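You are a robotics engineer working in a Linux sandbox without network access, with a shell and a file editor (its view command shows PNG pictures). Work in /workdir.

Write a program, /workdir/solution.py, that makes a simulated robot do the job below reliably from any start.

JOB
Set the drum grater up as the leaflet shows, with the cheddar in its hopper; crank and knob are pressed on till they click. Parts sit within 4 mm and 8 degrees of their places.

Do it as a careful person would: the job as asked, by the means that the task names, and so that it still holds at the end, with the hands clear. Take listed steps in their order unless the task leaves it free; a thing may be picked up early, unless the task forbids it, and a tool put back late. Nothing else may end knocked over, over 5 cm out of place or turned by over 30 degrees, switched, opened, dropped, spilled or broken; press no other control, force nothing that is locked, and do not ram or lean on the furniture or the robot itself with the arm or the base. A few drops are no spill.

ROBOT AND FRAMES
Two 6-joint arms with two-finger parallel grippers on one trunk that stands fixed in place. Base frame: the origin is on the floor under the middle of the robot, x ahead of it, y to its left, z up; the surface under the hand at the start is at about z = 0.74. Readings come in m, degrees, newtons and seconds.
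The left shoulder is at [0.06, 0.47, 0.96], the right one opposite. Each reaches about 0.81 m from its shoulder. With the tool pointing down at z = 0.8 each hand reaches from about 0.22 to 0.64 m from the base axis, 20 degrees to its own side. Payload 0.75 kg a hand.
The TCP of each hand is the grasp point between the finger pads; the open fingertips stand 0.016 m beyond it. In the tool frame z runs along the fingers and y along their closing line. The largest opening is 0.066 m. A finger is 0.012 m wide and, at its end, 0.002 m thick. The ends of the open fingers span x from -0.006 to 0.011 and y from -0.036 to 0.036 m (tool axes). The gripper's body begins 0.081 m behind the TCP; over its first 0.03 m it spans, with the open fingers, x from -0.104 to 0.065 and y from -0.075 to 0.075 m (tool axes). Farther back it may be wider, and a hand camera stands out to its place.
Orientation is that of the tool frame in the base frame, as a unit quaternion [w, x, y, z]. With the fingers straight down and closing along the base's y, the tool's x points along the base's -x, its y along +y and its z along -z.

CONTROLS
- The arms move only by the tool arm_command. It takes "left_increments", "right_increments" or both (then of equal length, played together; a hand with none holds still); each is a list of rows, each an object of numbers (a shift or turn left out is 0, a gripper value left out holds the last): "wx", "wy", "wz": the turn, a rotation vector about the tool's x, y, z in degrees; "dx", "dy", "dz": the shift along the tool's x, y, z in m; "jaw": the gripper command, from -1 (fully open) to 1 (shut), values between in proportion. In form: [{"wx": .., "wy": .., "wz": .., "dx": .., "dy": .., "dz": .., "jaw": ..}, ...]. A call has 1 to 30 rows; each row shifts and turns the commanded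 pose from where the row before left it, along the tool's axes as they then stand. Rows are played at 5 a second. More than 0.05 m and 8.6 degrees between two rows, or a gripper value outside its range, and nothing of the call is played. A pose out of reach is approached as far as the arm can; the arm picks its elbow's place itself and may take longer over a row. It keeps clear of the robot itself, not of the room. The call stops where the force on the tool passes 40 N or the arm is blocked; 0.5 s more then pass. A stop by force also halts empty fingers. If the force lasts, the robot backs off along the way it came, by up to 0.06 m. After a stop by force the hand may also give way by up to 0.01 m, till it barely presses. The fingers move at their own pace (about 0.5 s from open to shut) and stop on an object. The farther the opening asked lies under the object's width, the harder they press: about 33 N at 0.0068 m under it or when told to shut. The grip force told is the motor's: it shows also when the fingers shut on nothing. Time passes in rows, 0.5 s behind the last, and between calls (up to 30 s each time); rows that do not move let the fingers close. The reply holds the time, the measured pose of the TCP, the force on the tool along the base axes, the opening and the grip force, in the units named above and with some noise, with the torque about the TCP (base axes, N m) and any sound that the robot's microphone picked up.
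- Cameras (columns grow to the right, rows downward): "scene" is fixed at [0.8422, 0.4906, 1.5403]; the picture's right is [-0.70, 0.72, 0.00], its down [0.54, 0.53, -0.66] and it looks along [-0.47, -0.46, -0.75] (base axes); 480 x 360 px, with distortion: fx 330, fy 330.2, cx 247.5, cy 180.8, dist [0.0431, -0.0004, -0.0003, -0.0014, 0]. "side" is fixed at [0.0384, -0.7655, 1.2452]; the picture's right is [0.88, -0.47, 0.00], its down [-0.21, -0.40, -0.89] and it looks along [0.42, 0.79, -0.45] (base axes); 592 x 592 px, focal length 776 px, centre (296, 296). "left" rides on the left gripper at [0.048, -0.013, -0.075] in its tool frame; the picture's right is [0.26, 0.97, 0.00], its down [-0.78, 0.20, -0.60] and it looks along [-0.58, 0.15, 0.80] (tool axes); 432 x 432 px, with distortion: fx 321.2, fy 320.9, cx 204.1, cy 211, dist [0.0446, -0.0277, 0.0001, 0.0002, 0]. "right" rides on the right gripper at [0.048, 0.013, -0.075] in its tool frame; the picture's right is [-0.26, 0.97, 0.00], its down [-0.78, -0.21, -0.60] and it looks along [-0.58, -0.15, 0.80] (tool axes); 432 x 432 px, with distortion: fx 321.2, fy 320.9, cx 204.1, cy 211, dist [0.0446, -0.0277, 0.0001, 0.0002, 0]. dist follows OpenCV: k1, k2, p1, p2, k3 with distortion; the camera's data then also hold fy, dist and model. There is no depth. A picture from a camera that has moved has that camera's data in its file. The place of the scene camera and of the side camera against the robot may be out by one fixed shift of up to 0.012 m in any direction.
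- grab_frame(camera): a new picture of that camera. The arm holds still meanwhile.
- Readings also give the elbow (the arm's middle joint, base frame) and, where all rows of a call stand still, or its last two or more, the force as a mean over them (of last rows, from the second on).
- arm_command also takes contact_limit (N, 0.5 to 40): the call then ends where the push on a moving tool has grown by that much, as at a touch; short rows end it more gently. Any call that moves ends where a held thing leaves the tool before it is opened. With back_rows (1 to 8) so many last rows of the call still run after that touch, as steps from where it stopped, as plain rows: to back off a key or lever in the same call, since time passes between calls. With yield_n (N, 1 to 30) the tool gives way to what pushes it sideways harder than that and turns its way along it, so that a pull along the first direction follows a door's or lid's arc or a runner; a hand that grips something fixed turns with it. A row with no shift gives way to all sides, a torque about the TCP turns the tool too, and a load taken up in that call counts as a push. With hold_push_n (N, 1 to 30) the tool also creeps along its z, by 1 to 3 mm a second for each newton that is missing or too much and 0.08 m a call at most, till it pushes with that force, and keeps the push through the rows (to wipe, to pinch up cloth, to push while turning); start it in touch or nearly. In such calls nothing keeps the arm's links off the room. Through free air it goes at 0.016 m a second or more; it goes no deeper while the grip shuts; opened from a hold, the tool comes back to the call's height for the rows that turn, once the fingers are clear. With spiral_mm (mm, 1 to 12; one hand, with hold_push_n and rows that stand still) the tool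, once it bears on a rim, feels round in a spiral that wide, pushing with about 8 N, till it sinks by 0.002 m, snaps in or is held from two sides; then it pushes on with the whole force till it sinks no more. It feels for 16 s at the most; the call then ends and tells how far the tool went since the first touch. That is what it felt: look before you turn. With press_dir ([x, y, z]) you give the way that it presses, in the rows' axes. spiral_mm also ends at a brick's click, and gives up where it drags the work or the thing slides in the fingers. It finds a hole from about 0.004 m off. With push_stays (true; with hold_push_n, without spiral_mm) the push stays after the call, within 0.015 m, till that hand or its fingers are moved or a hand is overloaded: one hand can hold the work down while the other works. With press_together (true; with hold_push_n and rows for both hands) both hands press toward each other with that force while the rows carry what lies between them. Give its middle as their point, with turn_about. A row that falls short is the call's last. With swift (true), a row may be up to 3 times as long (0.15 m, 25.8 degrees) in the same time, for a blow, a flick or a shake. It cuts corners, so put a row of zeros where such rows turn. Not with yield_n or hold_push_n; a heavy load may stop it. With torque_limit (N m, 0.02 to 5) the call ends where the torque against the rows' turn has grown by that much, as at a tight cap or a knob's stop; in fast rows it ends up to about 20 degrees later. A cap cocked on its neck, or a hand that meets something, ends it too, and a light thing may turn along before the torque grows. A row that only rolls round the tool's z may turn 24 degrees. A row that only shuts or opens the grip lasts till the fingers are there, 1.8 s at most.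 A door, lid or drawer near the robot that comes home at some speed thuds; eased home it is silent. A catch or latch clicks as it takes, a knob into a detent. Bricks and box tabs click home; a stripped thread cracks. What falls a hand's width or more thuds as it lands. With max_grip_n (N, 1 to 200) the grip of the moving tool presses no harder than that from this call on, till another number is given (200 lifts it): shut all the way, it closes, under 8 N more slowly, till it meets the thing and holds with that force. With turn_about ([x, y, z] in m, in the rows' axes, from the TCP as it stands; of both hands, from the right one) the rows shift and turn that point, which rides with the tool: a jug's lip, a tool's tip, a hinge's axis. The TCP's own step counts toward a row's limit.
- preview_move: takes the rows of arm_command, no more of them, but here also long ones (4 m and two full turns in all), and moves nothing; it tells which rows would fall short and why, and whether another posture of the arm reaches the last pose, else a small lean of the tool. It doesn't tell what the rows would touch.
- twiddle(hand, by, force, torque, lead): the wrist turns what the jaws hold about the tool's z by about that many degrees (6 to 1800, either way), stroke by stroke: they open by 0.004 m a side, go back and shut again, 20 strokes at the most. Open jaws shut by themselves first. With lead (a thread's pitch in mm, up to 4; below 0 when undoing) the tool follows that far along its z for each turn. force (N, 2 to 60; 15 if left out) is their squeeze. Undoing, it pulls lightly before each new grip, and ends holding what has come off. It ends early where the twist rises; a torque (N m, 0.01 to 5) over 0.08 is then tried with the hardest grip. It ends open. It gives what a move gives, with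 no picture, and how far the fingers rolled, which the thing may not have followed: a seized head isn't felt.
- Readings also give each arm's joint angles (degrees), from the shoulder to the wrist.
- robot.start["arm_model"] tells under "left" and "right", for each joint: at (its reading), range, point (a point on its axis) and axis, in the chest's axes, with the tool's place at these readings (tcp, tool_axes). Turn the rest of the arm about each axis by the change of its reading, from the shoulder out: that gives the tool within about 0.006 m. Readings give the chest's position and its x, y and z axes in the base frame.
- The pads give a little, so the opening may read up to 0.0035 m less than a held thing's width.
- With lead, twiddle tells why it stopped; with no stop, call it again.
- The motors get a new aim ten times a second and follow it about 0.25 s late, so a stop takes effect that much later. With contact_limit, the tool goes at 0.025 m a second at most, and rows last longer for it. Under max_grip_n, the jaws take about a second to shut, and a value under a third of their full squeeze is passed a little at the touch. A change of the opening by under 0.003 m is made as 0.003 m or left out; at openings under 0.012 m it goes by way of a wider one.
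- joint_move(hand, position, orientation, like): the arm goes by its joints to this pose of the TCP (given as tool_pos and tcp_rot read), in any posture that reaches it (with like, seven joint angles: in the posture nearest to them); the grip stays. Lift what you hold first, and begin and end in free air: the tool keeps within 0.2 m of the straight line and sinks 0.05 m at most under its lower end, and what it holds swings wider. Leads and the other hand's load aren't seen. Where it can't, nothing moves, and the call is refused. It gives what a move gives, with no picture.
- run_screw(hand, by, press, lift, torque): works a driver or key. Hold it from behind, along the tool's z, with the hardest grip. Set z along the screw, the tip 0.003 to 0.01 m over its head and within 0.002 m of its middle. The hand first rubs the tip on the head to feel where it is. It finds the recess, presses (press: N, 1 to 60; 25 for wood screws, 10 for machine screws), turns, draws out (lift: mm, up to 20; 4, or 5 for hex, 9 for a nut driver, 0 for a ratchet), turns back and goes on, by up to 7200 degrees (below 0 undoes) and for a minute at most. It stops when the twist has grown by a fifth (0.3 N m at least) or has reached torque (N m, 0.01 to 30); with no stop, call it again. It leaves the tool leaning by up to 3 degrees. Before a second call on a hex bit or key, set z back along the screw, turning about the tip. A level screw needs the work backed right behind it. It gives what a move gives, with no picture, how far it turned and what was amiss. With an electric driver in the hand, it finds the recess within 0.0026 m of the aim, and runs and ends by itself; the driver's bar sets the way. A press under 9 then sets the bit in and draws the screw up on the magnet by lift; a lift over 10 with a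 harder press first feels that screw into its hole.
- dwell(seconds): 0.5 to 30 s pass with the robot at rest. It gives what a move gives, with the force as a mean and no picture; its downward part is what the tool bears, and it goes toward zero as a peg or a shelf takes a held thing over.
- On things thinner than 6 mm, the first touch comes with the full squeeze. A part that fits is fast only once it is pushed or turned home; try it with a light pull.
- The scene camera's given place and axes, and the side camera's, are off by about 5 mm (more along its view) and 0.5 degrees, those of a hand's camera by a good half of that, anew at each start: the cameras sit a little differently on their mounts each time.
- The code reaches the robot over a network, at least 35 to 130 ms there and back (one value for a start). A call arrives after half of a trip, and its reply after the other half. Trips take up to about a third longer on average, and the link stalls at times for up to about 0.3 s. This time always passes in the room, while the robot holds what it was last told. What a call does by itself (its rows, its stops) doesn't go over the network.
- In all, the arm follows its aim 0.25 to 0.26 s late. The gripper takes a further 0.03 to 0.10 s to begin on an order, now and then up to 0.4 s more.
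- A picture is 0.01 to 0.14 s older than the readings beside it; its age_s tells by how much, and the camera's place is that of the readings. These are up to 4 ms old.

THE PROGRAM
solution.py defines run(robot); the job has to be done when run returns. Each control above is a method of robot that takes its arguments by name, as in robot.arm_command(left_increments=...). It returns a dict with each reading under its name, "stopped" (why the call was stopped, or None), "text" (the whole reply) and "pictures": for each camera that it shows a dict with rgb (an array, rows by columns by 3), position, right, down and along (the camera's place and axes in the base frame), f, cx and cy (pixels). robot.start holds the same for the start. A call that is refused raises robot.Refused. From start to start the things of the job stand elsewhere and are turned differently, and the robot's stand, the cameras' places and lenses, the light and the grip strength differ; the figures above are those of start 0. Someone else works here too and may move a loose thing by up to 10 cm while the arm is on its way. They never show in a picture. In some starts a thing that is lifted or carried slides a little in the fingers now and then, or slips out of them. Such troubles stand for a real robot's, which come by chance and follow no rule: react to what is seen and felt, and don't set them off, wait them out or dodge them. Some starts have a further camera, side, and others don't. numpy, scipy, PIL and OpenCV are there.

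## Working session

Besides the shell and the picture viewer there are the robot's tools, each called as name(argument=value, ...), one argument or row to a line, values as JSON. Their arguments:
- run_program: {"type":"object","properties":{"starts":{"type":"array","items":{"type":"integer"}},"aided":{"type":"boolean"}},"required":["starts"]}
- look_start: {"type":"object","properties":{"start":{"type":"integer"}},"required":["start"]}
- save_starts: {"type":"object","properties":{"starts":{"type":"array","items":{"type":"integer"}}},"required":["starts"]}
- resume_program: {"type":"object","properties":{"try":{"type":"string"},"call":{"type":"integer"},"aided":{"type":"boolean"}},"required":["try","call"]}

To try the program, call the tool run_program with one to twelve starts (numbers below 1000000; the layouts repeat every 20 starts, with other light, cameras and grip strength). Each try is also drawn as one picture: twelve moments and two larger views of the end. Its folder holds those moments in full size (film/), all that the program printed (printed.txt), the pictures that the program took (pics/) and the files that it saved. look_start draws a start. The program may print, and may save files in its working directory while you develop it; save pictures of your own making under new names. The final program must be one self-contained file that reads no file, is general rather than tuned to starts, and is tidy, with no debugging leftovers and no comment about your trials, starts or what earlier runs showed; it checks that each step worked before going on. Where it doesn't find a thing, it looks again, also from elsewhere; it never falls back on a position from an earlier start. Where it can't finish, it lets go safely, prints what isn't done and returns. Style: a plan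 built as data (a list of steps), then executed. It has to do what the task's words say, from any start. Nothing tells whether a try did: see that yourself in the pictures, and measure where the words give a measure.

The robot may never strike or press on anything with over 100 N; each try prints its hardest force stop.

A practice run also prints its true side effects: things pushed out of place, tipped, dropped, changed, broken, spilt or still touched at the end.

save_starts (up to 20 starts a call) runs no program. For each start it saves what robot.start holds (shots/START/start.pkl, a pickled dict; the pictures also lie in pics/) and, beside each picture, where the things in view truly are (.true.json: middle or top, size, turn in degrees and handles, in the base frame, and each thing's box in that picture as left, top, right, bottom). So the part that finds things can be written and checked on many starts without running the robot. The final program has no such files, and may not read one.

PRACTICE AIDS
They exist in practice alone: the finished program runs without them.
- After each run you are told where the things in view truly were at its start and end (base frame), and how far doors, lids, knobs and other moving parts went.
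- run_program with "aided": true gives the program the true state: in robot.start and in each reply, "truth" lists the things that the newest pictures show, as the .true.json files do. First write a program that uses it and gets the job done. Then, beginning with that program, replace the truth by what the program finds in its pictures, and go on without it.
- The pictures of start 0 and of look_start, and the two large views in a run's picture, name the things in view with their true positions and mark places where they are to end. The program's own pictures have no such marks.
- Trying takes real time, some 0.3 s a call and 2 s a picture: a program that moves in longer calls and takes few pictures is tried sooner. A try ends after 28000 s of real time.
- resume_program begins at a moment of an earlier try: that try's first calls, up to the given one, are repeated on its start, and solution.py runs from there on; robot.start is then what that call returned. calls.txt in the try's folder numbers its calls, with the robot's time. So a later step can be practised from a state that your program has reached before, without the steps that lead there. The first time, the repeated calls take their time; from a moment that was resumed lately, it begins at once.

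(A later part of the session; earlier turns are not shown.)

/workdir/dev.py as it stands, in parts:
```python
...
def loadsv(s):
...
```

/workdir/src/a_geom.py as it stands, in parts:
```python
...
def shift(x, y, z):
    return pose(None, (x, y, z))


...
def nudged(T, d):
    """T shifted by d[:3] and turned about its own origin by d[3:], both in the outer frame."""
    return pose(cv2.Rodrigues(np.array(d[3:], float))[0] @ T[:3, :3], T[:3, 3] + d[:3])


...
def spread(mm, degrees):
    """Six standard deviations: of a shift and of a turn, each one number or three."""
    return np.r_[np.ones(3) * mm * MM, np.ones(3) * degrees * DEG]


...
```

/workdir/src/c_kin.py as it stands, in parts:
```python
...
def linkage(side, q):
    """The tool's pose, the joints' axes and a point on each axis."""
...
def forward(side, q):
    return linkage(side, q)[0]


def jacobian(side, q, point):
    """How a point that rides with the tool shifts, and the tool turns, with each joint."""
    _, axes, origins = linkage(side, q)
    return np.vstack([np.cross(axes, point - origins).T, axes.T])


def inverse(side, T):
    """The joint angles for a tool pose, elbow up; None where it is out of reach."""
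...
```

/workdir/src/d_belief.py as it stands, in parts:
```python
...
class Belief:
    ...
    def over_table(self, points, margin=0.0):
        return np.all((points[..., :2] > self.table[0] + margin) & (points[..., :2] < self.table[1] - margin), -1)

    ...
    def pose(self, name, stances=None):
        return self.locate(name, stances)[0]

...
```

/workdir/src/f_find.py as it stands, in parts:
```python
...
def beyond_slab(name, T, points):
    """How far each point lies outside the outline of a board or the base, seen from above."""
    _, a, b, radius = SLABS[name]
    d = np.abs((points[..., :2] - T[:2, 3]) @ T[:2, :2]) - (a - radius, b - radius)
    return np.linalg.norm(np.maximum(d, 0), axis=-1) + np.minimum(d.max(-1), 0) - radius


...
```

```bash
cd /workdir && cat runs/012*/out.txt
```

```text
init 1.8 [64.  17.5 63.9 10.4 77.9 63.6] [ 253.8    7.5 1089.3]
  dwell 2.9 [64.1 17.9 63.2 10.4 77.7 63.7] [ 254.    10.3 1090.4]
  dwell 4.0 [64.1 17.9 63.1 10.4 77.7 63.7] [ 254.    10.4 1090.6]
  dwell 5.2 [64.1 17.9 63.1 10.4 77.8 63.7] [ 254.    10.6 1090.7]
dz3 6.0 [64.1 18.  63.1 10.4 77.8 63.7] [ 253.9   10.8 1090.2]
  dwell 7.1 [64.2 18.  63.1 10.4 77.7 63.7] [ 253.9   11.1 1090.2]
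  dwell 8.2 [64.2 18.1 63.  10.4 77.7 63.7] [ 253.9   11.2 1090.1]
  dwell 9.4 [64.2 18.1 63.  10.4 77.7 63.7] [ 253.9   11.3 1090.1]
zero 10.2 [64.2 18.1 63.  10.4 77.7 63.7] [ 253.9   11.4 1090. ]
zero 11.1 [64.2 18.1 63.  10.4 77.7 63.7] [ 253.8   11.5 1089.9]
dz10 11.9 [64.3 18.7 63.3 10.4 76.5 63.7] [ 255.2   16.2 1083.9]
  dwell 13.0 [64.4 18.7 63.4 10.4 76.4 63.7] [ 254.6   16.3 1083.1]
  dwell 14.1 [64.4 18.8 63.5 10.4 76.4 63.7] [ 254.6   16.3 1082.7]
  dwell 15.2 [64.4 18.8 63.5 10.4 76.4 63.7] [ 254.3   16.3 1082.3]
zero 16.1 [64.4 18.8 63.5 10.4 76.4 63.7] [ 254.3   16.4 1082.1]
zero 16.9 [64.4 18.8 63.6 10.4 76.3 63.7] [ 254.2   16.4 1081.8]
wz.15 17.7 [64.4 18.8 63.6 10.4 76.3 63.7] [ 254.1   16.4 1081.8]
wz.15 18.6 [64.4 18.8 63.6 10.4 76.3 63.7] [ 254.1   16.4 1081.6]
wz.15 19.4 [64.4 18.8 63.6 10.4 76.3 64.2] [ 254.    16.4 1081.4]
wz.15 20.3 [64.4 18.8 63.6 10.4 76.3 64.3] [ 254.2   16.5 1081.1]
wz.15 21.1 [64.4 18.9 63.6 10.4 76.3 64.3] [ 254.1   16.5 1080.9]
wz.15 21.9 [64.4 18.9 63.8 10.4 76.  64.7] [ 254.6   16.8 1079.8]
wz.15 22.8 [64.4 18.9 63.9 10.3 75.9 64.8] [ 254.7   17.  1079.3]
wz.15 23.6 [64.4 18.9 64.1 10.3 75.7 64.8] [ 254.7   16.9 1078. ]
wz.15 24.4 [64.4 18.9 64.2 10.3 75.7 64.8] [ 254.6   16.9 1077.8]
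wz.15 25.2 [64.5 18.9 64.2 10.2 75.7 65.3] [ 254.5   16.9 1077.6]
wz-.15 26.2 [64.5 18.9 64.2 10.2 75.7 65.3] [ 254.2   16.9 1077.4]
wz-.15 27.0 [64.5 18.9 64.2 10.2 75.7 65.3] [ 254.2   16.9 1077.4]
wz-.15 27.9 [64.5 18.9 64.2 10.3 75.7 64.9] [ 253.8   17.  1077.4]
wz-.15 28.7 [64.5 18.9 64.2 10.3 75.8 64.9] [ 253.9   17.  1077.4]
wz-.15 29.5 [64.5 18.9 64.2 10.3 75.8 64.9] [ 253.9   17.  1077.4]
wz-.15 30.3 [64.5 18.9 64.2 10.5 75.8 64.5] [ 253.6   17.2 1077.4]
wz-.15 31.2 [64.5 18.9 64.2 10.5 75.8 64.5] [ 253.6   17.3 1077.5]
wz-.15 32.0 [64.5 18.9 63.8 10.3 76.3 64.4] [ 253.9   16.3 1079. ]
wz-.15 32.8 [64.5 18.9 63.8 10.3 76.3 64.3] [ 254.    16.4 1079. ]
wz-.15 33.6 [64.5 18.9 63.8 10.3 76.3 64.3] [ 254.    16.4 1079. ]
dy.4 34.5 [64.5 18.9 63.8 10.3 76.3 64.3] [ 254.    16.5 1079. ]
dy.4 35.3 [64.5 19.  63.8 10.3 76.3 64.3] [ 253.9   16.5 1079. ]
dy.4 36.1 [64.5 19.  63.6 10.2 76.3 64.3] [ 253.8   16.9 1079.2]
dy.4 36.9 [64.5 19.  63.6 10.3 76.3 64. ] [ 253.6   17.1 1079.3]
dy.4 37.8 [64.5 19.  63.6 10.3 76.3 64. ] [ 253.7   17.2 1079.4]
dy.4 38.6 [64.5 19.1 63.5 10.3 76.3 64. ] [ 253.8   17.4 1079.7]
dy.4 39.4 [64.5 19.1 63.3 10.3 76.4 64. ] [ 253.6   17.5 1080.1]
dy.4 40.2 [64.5 19.3 63.1 10.3 76.5 64. ] [ 253.9   18.  1080.3]
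dy.4 41.0 [64.5 19.3 63.  10.3 76.5 64. ] [ 254.1   18.4 1080.2]
dy.4 41.9 [64.5 19.3 62.8 10.3 76.7 64. ] [ 253.7   18.3 1081.4]
dy.4 42.7 [64.5 19.5 62.6 10.3 76.8 64. ] [ 254.1   18.9 1081.5]
dy.4 43.5 [64.6 19.5 62.5 10.3 76.8 64. ] [ 254.1   19.  1081.7]
dy.4 44.4 [64.6 19.7 62.1 10.3 77.  64. ] [ 254.6   20.  1082.3]
dy.4 45.2 [64.6 19.7 62.1 10.3 77.  64. ] [ 254.4   20.2 1082.4]
  dwell 46.3 [64.6 19.7 62.  10.3 77.  64. ] [ 254.3   20.4 1082.5]
  dwell 47.5 [64.6 19.7 62.  10.3 77.  64. ] [ 254.3   20.5 1082.5]
dy-.4 48.3 [64.6 19.7 62.  10.3 77.  64. ] [ 254.3   20.5 1082.5]
dy-.4 49.1 [64.6 19.8 62.  10.3 77.  64. ] [ 254.2   20.3 1082.6]
dy-.4 49.9 [64.6 19.8 62.  10.3 77.  64. ] [ 254.2   20.3 1082.4]
dy-.4 50.8 [64.6 19.8 62.  10.3 77.  64. ] [ 254.1   20.3 1082.2]
dy-.4 51.6 [64.6 19.8 62.2 10.3 76.9 64. ] [ 254.1   20.3 1080.6]
dy-.4 52.4 [64.6 19.8 62.3 10.3 76.9 64. ] [ 254.    20.3 1080.3]
dy-.4 53.2 [64.6 19.8 62.3 10.3 76.9 64. ] [ 253.8   20.2 1080. ]
dy-.4 54.0 [64.6 19.8 62.3 10.3 76.9 64. ] [ 253.8   20.2 1079.9]
dy-.4 54.9 [64.6 19.8 62.8 10.3 76.7 64.1] [ 253.4   19.5 1076.9]
dy-.4 55.7 [64.6 19.8 62.9 10.3 76.6 64.1] [ 253.7   19.6 1076.5]
dy-.4 56.5 [64.6 19.8 63.5 10.3 76.4 64.1] [ 253.7   19.3 1073.1]
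dy-.4 57.3 [64.6 19.8 63.5 10.3 76.3 64.1] [ 253.6   19.2 1073. ]
dy-.4 58.1 [64.6 19.8 63.5 10.3 76.3 64.1] [ 253.6   19.2 1072.9]
dy-.4 59.0 [64.6 19.8 63.8 10.3 76.2 64. ] [ 253.5   18.8 1071.5]
  dwell 60.1 [64.6 19.8 63.8 10.3 76.2 64. ] [ 253.4   18.7 1071.4]
  dwell 61.2 [64.6 19.7 63.9 10.3 76.1 64. ] [ 253.4   18.6 1071.3]
dz.4 62.0 [64.6 19.7 63.9 10.3 76.1 64. ] [ 253.4   18.6 1071.3]
dz.4 62.9 [64.6 19.7 63.9 10.3 76.  63.9] [ 253.5   18.7 1071.3]
dz.4 63.7 [64.6 19.7 64.  10.3 76.  63.9] [ 253.6   18.7 1071.2]
dz.4 64.5 [64.6 19.7 64.  10.3 76.  63.9] [ 253.6   18.6 1071.2]
dz.4 65.3 [64.6 19.7 64.  10.3 75.8 63.9] [ 253.8   19.1 1071.3]
dz.4 66.3 [64.6 19.7 64.  10.3 75.8 63.9] [ 253.8   19.  1071.2]
dz.4 67.1 [64.6 19.7 64.  10.3 75.8 63.9] [ 253.8   19.  1071.3]
dz.4 67.9 [64.6 19.7 64.1 10.3 75.7 63.9] [ 253.9   19.3 1071.3]
dz.4 68.8 [64.6 19.7 64.1 10.3 75.7 63.9] [ 253.9   19.3 1071.2]
dz.4 69.6 [64.6 19.7 64.1 10.3 75.5 63.9] [ 254.1   19.5 1071. ]
dz.4 70.4 [64.6 19.7 64.2 10.3 75.5 63.9] [ 254.1   19.5 1070.8]
dz.4 71.3 [64.6 19.7 64.2 10.3 75.5 63.9] [ 254.1   19.4 1070.7]
dz.4 72.1 [64.6 19.7 64.2 10.3 75.5 63.9] [ 254.    19.4 1070.6]
dz.4 73.0 [64.6 19.7 64.4 10.3 75.3 63.9] [ 254.2   19.7 1069.8]
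slow 75.6 [64.8 19.7 65.1 10.3 73.8 63.9] [ 254.2   22.8 1066.8]
  dwell 76.7 [64.8 19.7 65.1 10.3 73.8 63.9] [ 254.1   22.8 1066.5]
  dwell 77.8 [64.8 19.7 65.2 10.3 73.8 63.9] [ 254.1   22.8 1066.5]
  dwell 79.0 [64.8 19.7 65.2 10.3 73.8 63.9] [ 254.    22.8 1066.3]
zero 80.6 [64.8 19.7 65.2 10.3 73.8 63.8] [ 254.    22.9 1066. ]
```

```bash
cd /workdir
cat > t14.py <<'E'
from dev import *
L=[];f=open('runs/011_start15/log.pk','rb')
while True:
    try:L.append(pickle.load(f))
    except EOFError:break
prev={};D=[]
for e in L:
    if e[0]=='look':continue
    _,c,h,orders,told,head,q,opt,r=e
    if h in prev:
        tool,axes,origins=linkage(h,q);w=-np.cross(axes, origins[3] + 0.1 * tool[:3, 2] - origins)[:, 2]
        D.append((len(orders),np.degrees(told-prev[h][0]),np.degrees(q-prev[h][1]),np.degrees(told-q),head,w,SIDES[h]))
    prev[h]=(told,q)
for j in range(6):
  for nm,sel in(('step',lambda d:d[0]==1),('slide',lambda d:d[0]==6),('long',lambda d:d[0]>6)):
    S=[d for d in D if sel(d) and abs(d[1][j])>.45]
    if len(S)<8: continue
    A=np.array([[d[4][j],d[5][j],1,d[6]]+([d[4][j]*abs(d[5][j])] if j==1 else []) for d in S]);y=np.array([d[3][j] for d in S])
    x=np.linalg.solve(A.T@A+1e-4*np.eye(A.shape[1]),A.T@y);print(j,nm,len(S),x,'sd',(y-A@x).std().round(2),'w',A[:,1].mean().round(2),A[:,1].std().round(2),'head',A[:,0].mean().round(2))
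E
python3 t14.py
```

```text
0 step 21 [ 0.14  0.   -0.01  0.09] sd 0.12 w 0.0 0.0 head -0.24
0 slide 10 [0.15 0.   0.   0.08] sd 0.12 w 0.0 0.0 head -0.02
0 long 24 [0.05 0.   0.12 0.07] sd 0.23 w 0.0 0.0 head 0.08
1 slide 46 [ -3.93 -11.53   5.57  -0.18   9.62] sd 0.12 w 0.47 0.07 head 0.92
1 long 24 [ 0.48 -4.59  1.81 -0.09  1.47] sd 0.13 w 0.45 0.09 head -0.08
2 slide 48 [-0.49  4.11 -0.49  0.03] sd 0.25 w 0.33 0.01 head 1.0
2 long 24 [ 0.45 11.43 -4.    0.01] sd 0.29 w 0.34 0.01 head -0.08
3 step 60 [0.17 2.91 0.06 0.06] sd 0.44 w 0.0 0.03 head -0.07
3 slide 39 [ -0.45 -12.27   0.15   0.09] sd 0.42 w -0.0 0.04 head 0.18
3 long 24 [ 0.14 -0.93 -0.06  0.07] sd 0.39 w 0.0 0.03 head -0.08
4 step 52 [ 0.31  1.   -0.11  0.  ] sd 0.27 w 0.03 0.02 head 0.23
4 slide 48 [ 0.11 -1.88 -0.11 -0.02] sd 0.23 w 0.03 0.02 head -1.0
4 long 23 [ 0.28 -6.21  0.21 -0.03] sd 0.22 w 0.03 0.01 head 0.22
5 step 62 [ 0.09  0.   -0.01  0.08] sd 0.41 w 0.0 0.0 head -0.01
5 slide 43 [-0.   -0.   -0.09  0.03] sd 0.31 w 0.0 0.0 head -0.21
5 long 24 [ 0.16 -0.    0.02  0.07] sd 0.28 w -0.0 0.0 head -0.08
```

```bash
cd /workdir && cat > t15.py <<'E'
from dev import *
L=[];f=open('runs/011_start15/log.pk','rb')
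while True:
    try:L.append(pickle.load(f))
    except EOFError:break
prev={};D=[]
for e in L:
    if e[0]=='look':continue
    _,c,h,orders,told,head,q,opt,r=e
    if c==1: print({k:v for k,v in r.items() if 'right_t' in k})
    if h in prev:
        tool,axes,origins=linkage(h,q);w=-np.cross(axes, origins[3] + 0.1 * tool[:3, 2] - origins)[:, 2]
        D.append((h,told,q,head,w,np.abs(np.degrees(told-prev[h][0]))>.45,c))
    prev[h]=(told,q)
def res(x):
    o=[]
    for h,told,q,head,w,m,c in D:
        M=nudged(np.eye(4),x[:6]*spread(1,1) if h=='left' else x[6:12]*spread(1,1));S=shift(.4,0,1)
        t=inverse(h,S@M@inv(S)@forward(h,told))
        o.append((np.degrees(t-q)-head*(x[12:18]+np.eye(6)[1]*x[24]*w)-w*x[18:24])*m)
    return np.array(o)
r=least_squares(lambda x:np.r_[res(x).ravel(),x*.02],np.zeros(25));print(r.x[:6],r.x[6:12],r.x[12:18],r.x[18:],sep='\n')
o=res(r.x);print(np.sqrt((o**2).sum(0)/(o!=0).sum(0)));print(np.corrcoef(o.T))
E
python3 t15.py; python3 -c "
import pickle;s=pickle.load(open('/workdir/sv/15/start.pk','rb'));print({k:v for k,v in s.items() if 'tcp' in k or 'tool_pos' in k})"
```

```text
{'right_tool_pos': [0.3134, -0.1642, 1.059], 'right_tcp_rot': [-0.004, -0.001, 1.0, -0.003]}
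[ 0.34 -1.4  13.4  -1.14 -0.97  0.  ]
[ 1.67  0.54 10.07  0.85 -0.8  -0.01]
[0.16 0.32 0.46 0.14 0.28 0.19]
[ 0.   -2.39 -1.83 -5.47 -1.32  0.    1.66]
[0.11 0.17 0.22 0.24 0.22 0.26]
[[ 1.    0.04  0.07 -0.32 -0.13  0.41]
 [ 0.04  1.   -0.63 -0.08  0.22  0.02]
 [ 0.07 -0.63  1.    0.01 -0.57  0.02]
 [-0.32 -0.08  0.01  1.    0.1  -0.76]
 [-0.13  0.22 -0.57  0.1   1.   -0.12]
 [ 0.41  0.02  0.02 -0.76 -0.12  1.  ]]
{'left_tool_pos': [0.3503, 0.0555, 1.0361], 'left_tcp_rot': [-0.004, 0.001, 1.0, 0.006], 'right_tool_pos': [0.3134, -0.1644, 1.0589], 'right_tcp_rot': [-0.004, 0.0, 1.0, -0.003]}
```

```bash
cd /workdir && cat >> t15.py <<'E'
x=r.x;E=[];Tq=[];W=[]
for e in L:
    if e[0]=='look':continue
    _,c,h,orders,told,head,q,opt,rp=e
    M=nudged(np.eye(4),x[:6]*spread(1,1) if h=='left' else x[6:12]*spread(1,1));S=shift(.4,0,1)
    t=inverse(h,S@M@inv(S)@forward(h,told));tool,axes,origins=linkage(h,q);W.append(-np.cross(axes, origins[3] + 0.1 * tool[:3, 2] - origins)[:, 2])
    E.append(t-q);Tq.append(jacobian(h,q,tool[:3,3]).T@np.r_[rp[h+'_wrist_force'],rp[h+'_wrist_torque']])
E,Tq,W=map(np.array,(E,Tq,W))
for j in range(6):
    A=np.c_[Tq[:,j],W[:,j],np.ones(len(E))];k=np.linalg.lstsq(A,E[:,j],rcond=None)[0];print(j,'K',1/k[0],np.degrees(k[1:]),'res deg',np.degrees(E[:,j]-A@k).std(),'corr',np.corrcoef(E[:,j],Tq[:,j])[0,1],'tq sd',Tq[:,j].std(),'fwd',np.polyfit(E[:,j],Tq[:,j],1))
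E
python3 t15.py | tail -6
```

```text
0 K -2208.6520138397123 [ 0. -0.] res deg 0.1458130005714488 corr -0.12447072264186447 tq sd 0.7051129782839937 fwd [-34.22   0.03]
1 K -356.91446590804145 [-1.65  0.19] res deg 0.6755559084642165 corr -0.3576333657049125 tq sd 1.6147545051915086 fwd [-45.02  -1.7 ]
2 K -711.7829254816493 [-1.18 -0.06] res deg 0.21807543376752256 corr -0.7329879052954893 tq sd 2.885043158884021 fwd [-376.97   -3.45]
3 K -306.9373498264857 [-9.08 -0.01] res deg 0.24282892129587919 corr 0.3515945666250058 tq sd 0.3077061177174121 fwd [17.11 -0.02]
4 K 3371.1979984609434 [-0.82 -0.08] res deg 0.33441711335316704 corr 0.09086362246716946 tq sd 1.863937851678659 fwd [28.88 -0.09]
5 K 27.104602539759142 [ 0.   -0.03] res deg 0.308750372902542 corr 0.3268270352111253 tq sd 0.050509769525695136 fwd [2.9 0. ]
```

```bash
cd /workdir && cat > t16.py <<'E'
from dev import *
b,V,TR=loadsv(3)
for v in V: print(v.side,np.degrees(v.stances[v.side].q).round())
print(len(BODY_CLOUD),len(JAW_CLOUD))
for s in range(20):
    b=pickle.load(open(f'sv/{s}/belief.pkl','rb'))
    A=TABLE_AREA;cl=np.minimum(*[beyond_slab(n,b.pose(n),A) for n in BOARDS]);ok=(cl>.108)&b.over_table(A,.085)
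    p=A[ok][np.linalg.norm(A[ok]-(.37,.03),axis=1).argmin()]
    T=b.pose('base');D=b.pose('drum');print(s,p.round(3),T[:2,3].round(3),np.degrees(np.arctan2(T[1,0],T[0,0])).round(),'barrel yaw',np.degrees(np.arctan2(*b.pose('barrel')[1::-1,0])).round(),'drum roll',(np.degrees(np.arctan2(D[2,0],D[2,1]))%90).round(),'axis',D[:3,2],'knob',b.pose('knob')[:3,2],'crank',b.pose('crank')[:3,2])
E
python3 t16.py
```

```text
left [54. -5. 92.  2. 81. 35.]
left [ 20.  12.  70.  13.  98. -55.]
left [  14.   32.   49.    1.  109. -127.]
left [-14.  17.  67.   7. 107. -98.]
left [ 14. -28. 110.   8.  91.  10.]
right [60.  7. 79. -0. 84. 40.]
right [ 28.  18.  61.  12. 100. -47.]
right [  21.   38.   39.    1.  113. -120.]
right [ -5.  15.  69.   7. 106. -90.]
right [ 30. -24. 107.   5.  89.  25.]
532 433
0 [0.37 0.03] [0.43 0.  ] 1.0 barrel yaw 9.0 drum roll 2.0 axis [-0.12 -0.99 -0.01] knob [-0.05  1.    0.05] crank [ 0.1 -1.  -0. ]
1 [0.37 0.03] [0.49 0.07] -24.0 barrel yaw 104.0 drum roll 11.0 axis [-0.27 -0.96 -0.02] knob [-0.06  1.   -0.04] crank [ 0.06 -1.    0.01]
2 [0.37 0.03] [0.47 0.  ] 114.0 barrel yaw -22.0 drum roll 85.0 axis [-0.09 -1.   -0.01] knob [ 0.12 -0.99 -0.06] crank [ 0.12 -0.99  0.01]
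3 [ 0.36 -0.04] [ 0.54 -0.06] -92.0 barrel yaw -48.0 drum roll 84.0 axis [-0.02 -1.   -0.02] knob [0.11 0.99 0.01] crank [-0.09 -1.   -0.  ]
4 [0.37 0.03] [0.42 0.05] 89.0 barrel yaw -101.0 drum roll 87.0 axis [-0.12 -0.99 -0.02] knob [-0.02 -1.    0.01] crank [-0.01 -1.   -0.01]
5 [0.37 0.03] [0.5  0.06] -89.0 barrel yaw 104.0 drum roll 6.0 axis [-0.24 -0.97 -0.01] knob [ 0.06 -1.   -0.02] crank [ 0.06 -1.    0.01]
6 [0.37 0.03] [0.42 0.05] -69.0 barrel yaw 142.0 drum roll 4.0 axis [ 0.01 -1.   -0.02] knob [-0.01 -1.   -0.01] crank [ 0.   -1.   -0.01]
7 [0.37 0.13] [0.42 0.14] -46.0 barrel yaw 101.0 drum roll 88.0 axis [-0.04 -1.   -0.01] knob [ 0.01 -1.    0.01] crank [ 0.   -1.   -0.01]
8 [0.37 0.03] [0.54 0.05] -88.0 barrel yaw -21.0 drum roll 87.0 axis [ 0.02 -1.   -0.01] knob [ 0.03 -1.   -0.02] crank [ 0.02 -1.    0.  ]
9 [ 0.37 -0.03] [ 0.46 -0.04] -92.0 barrel yaw 82.0 drum roll 65.0 axis [-0.03 -1.   -0.02] knob [-0.04 -1.   -0.03] crank [-0.04 -1.    0.  ]
10 [0.37 0.12] [0.47 0.15] -105.0 barrel yaw -21.0 drum roll 89.0 axis [-0.11 -0.99 -0.01] knob [-0.03 -1.    0.  ] crank [-0.03 -1.   -0.01]
11 [0.37 0.03] [0.5  0.04] 96.0 barrel yaw -80.0 drum roll 4.0 axis [-0.12 -0.99 -0.02] knob [ 0.   -1.    0.01] crank [ 0.   -1.    0.01]
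12 [0.37 0.03] [0.49 0.01] -98.0 barrel yaw -176.0 drum roll 7.0 axis [ 0.06 -1.   -0.01] knob [-0.1  -0.99 -0.02] crank [-0.08 -1.    0.01]
13 [0.37 0.08] [0.46 0.11] -96.0 barrel yaw -74.0 drum roll 2.0 axis [-0.01 -1.   -0.02] knob [-0.   -1.    0.01] crank [-0.01 -1.   -0.02]
14 [0.37 0.08] [0.49 0.09] -102.0 barrel yaw -142.0 drum roll 84.0 axis [-0.13 -0.99 -0.02] knob [ 0.08 -1.    0.03] crank [ 0.08 -1.   -0.02]
15 [0.37 0.03] [0.49 0.04] -74.0 barrel yaw 102.0 drum roll 9.0 axis [-0.15 -0.99 -0.03] knob [ 0.09 -1.   -0.01] crank [ 0.08 -1.    0.02]
16 [0.37 0.06] [0.42 0.11] -98.0 barrel yaw 17.0 drum roll 82.0 axis [-0.16 -0.99 -0.01] knob [ 0.27 -0.96 -0.02] crank [ 0.26 -0.97  0.01]
17 [0.37 0.03] [0.5  0.05] -101.0 barrel yaw 63.0 drum roll 87.0 axis [-0.15 -0.99 -0.02] knob [-0.11 -0.99 -0.  ] crank [-0.1  -1.   -0.02]
18 [0.37 0.08] [0.45 0.09] -87.0 barrel yaw -114.0 drum roll 71.0 axis [-0.02 -1.   -0.02] knob [ 0.01 -1.    0.02] crank [ 0.01 -1.   -0.02]
19 [0.37 0.07] [0.43 0.09] -93.0 barrel yaw 35.0 drum roll 7.0 axis [-0.14 -0.99 -0.02] knob [ 0.04 -1.    0.03] crank [ 0.04 -1.   -0.04]
```

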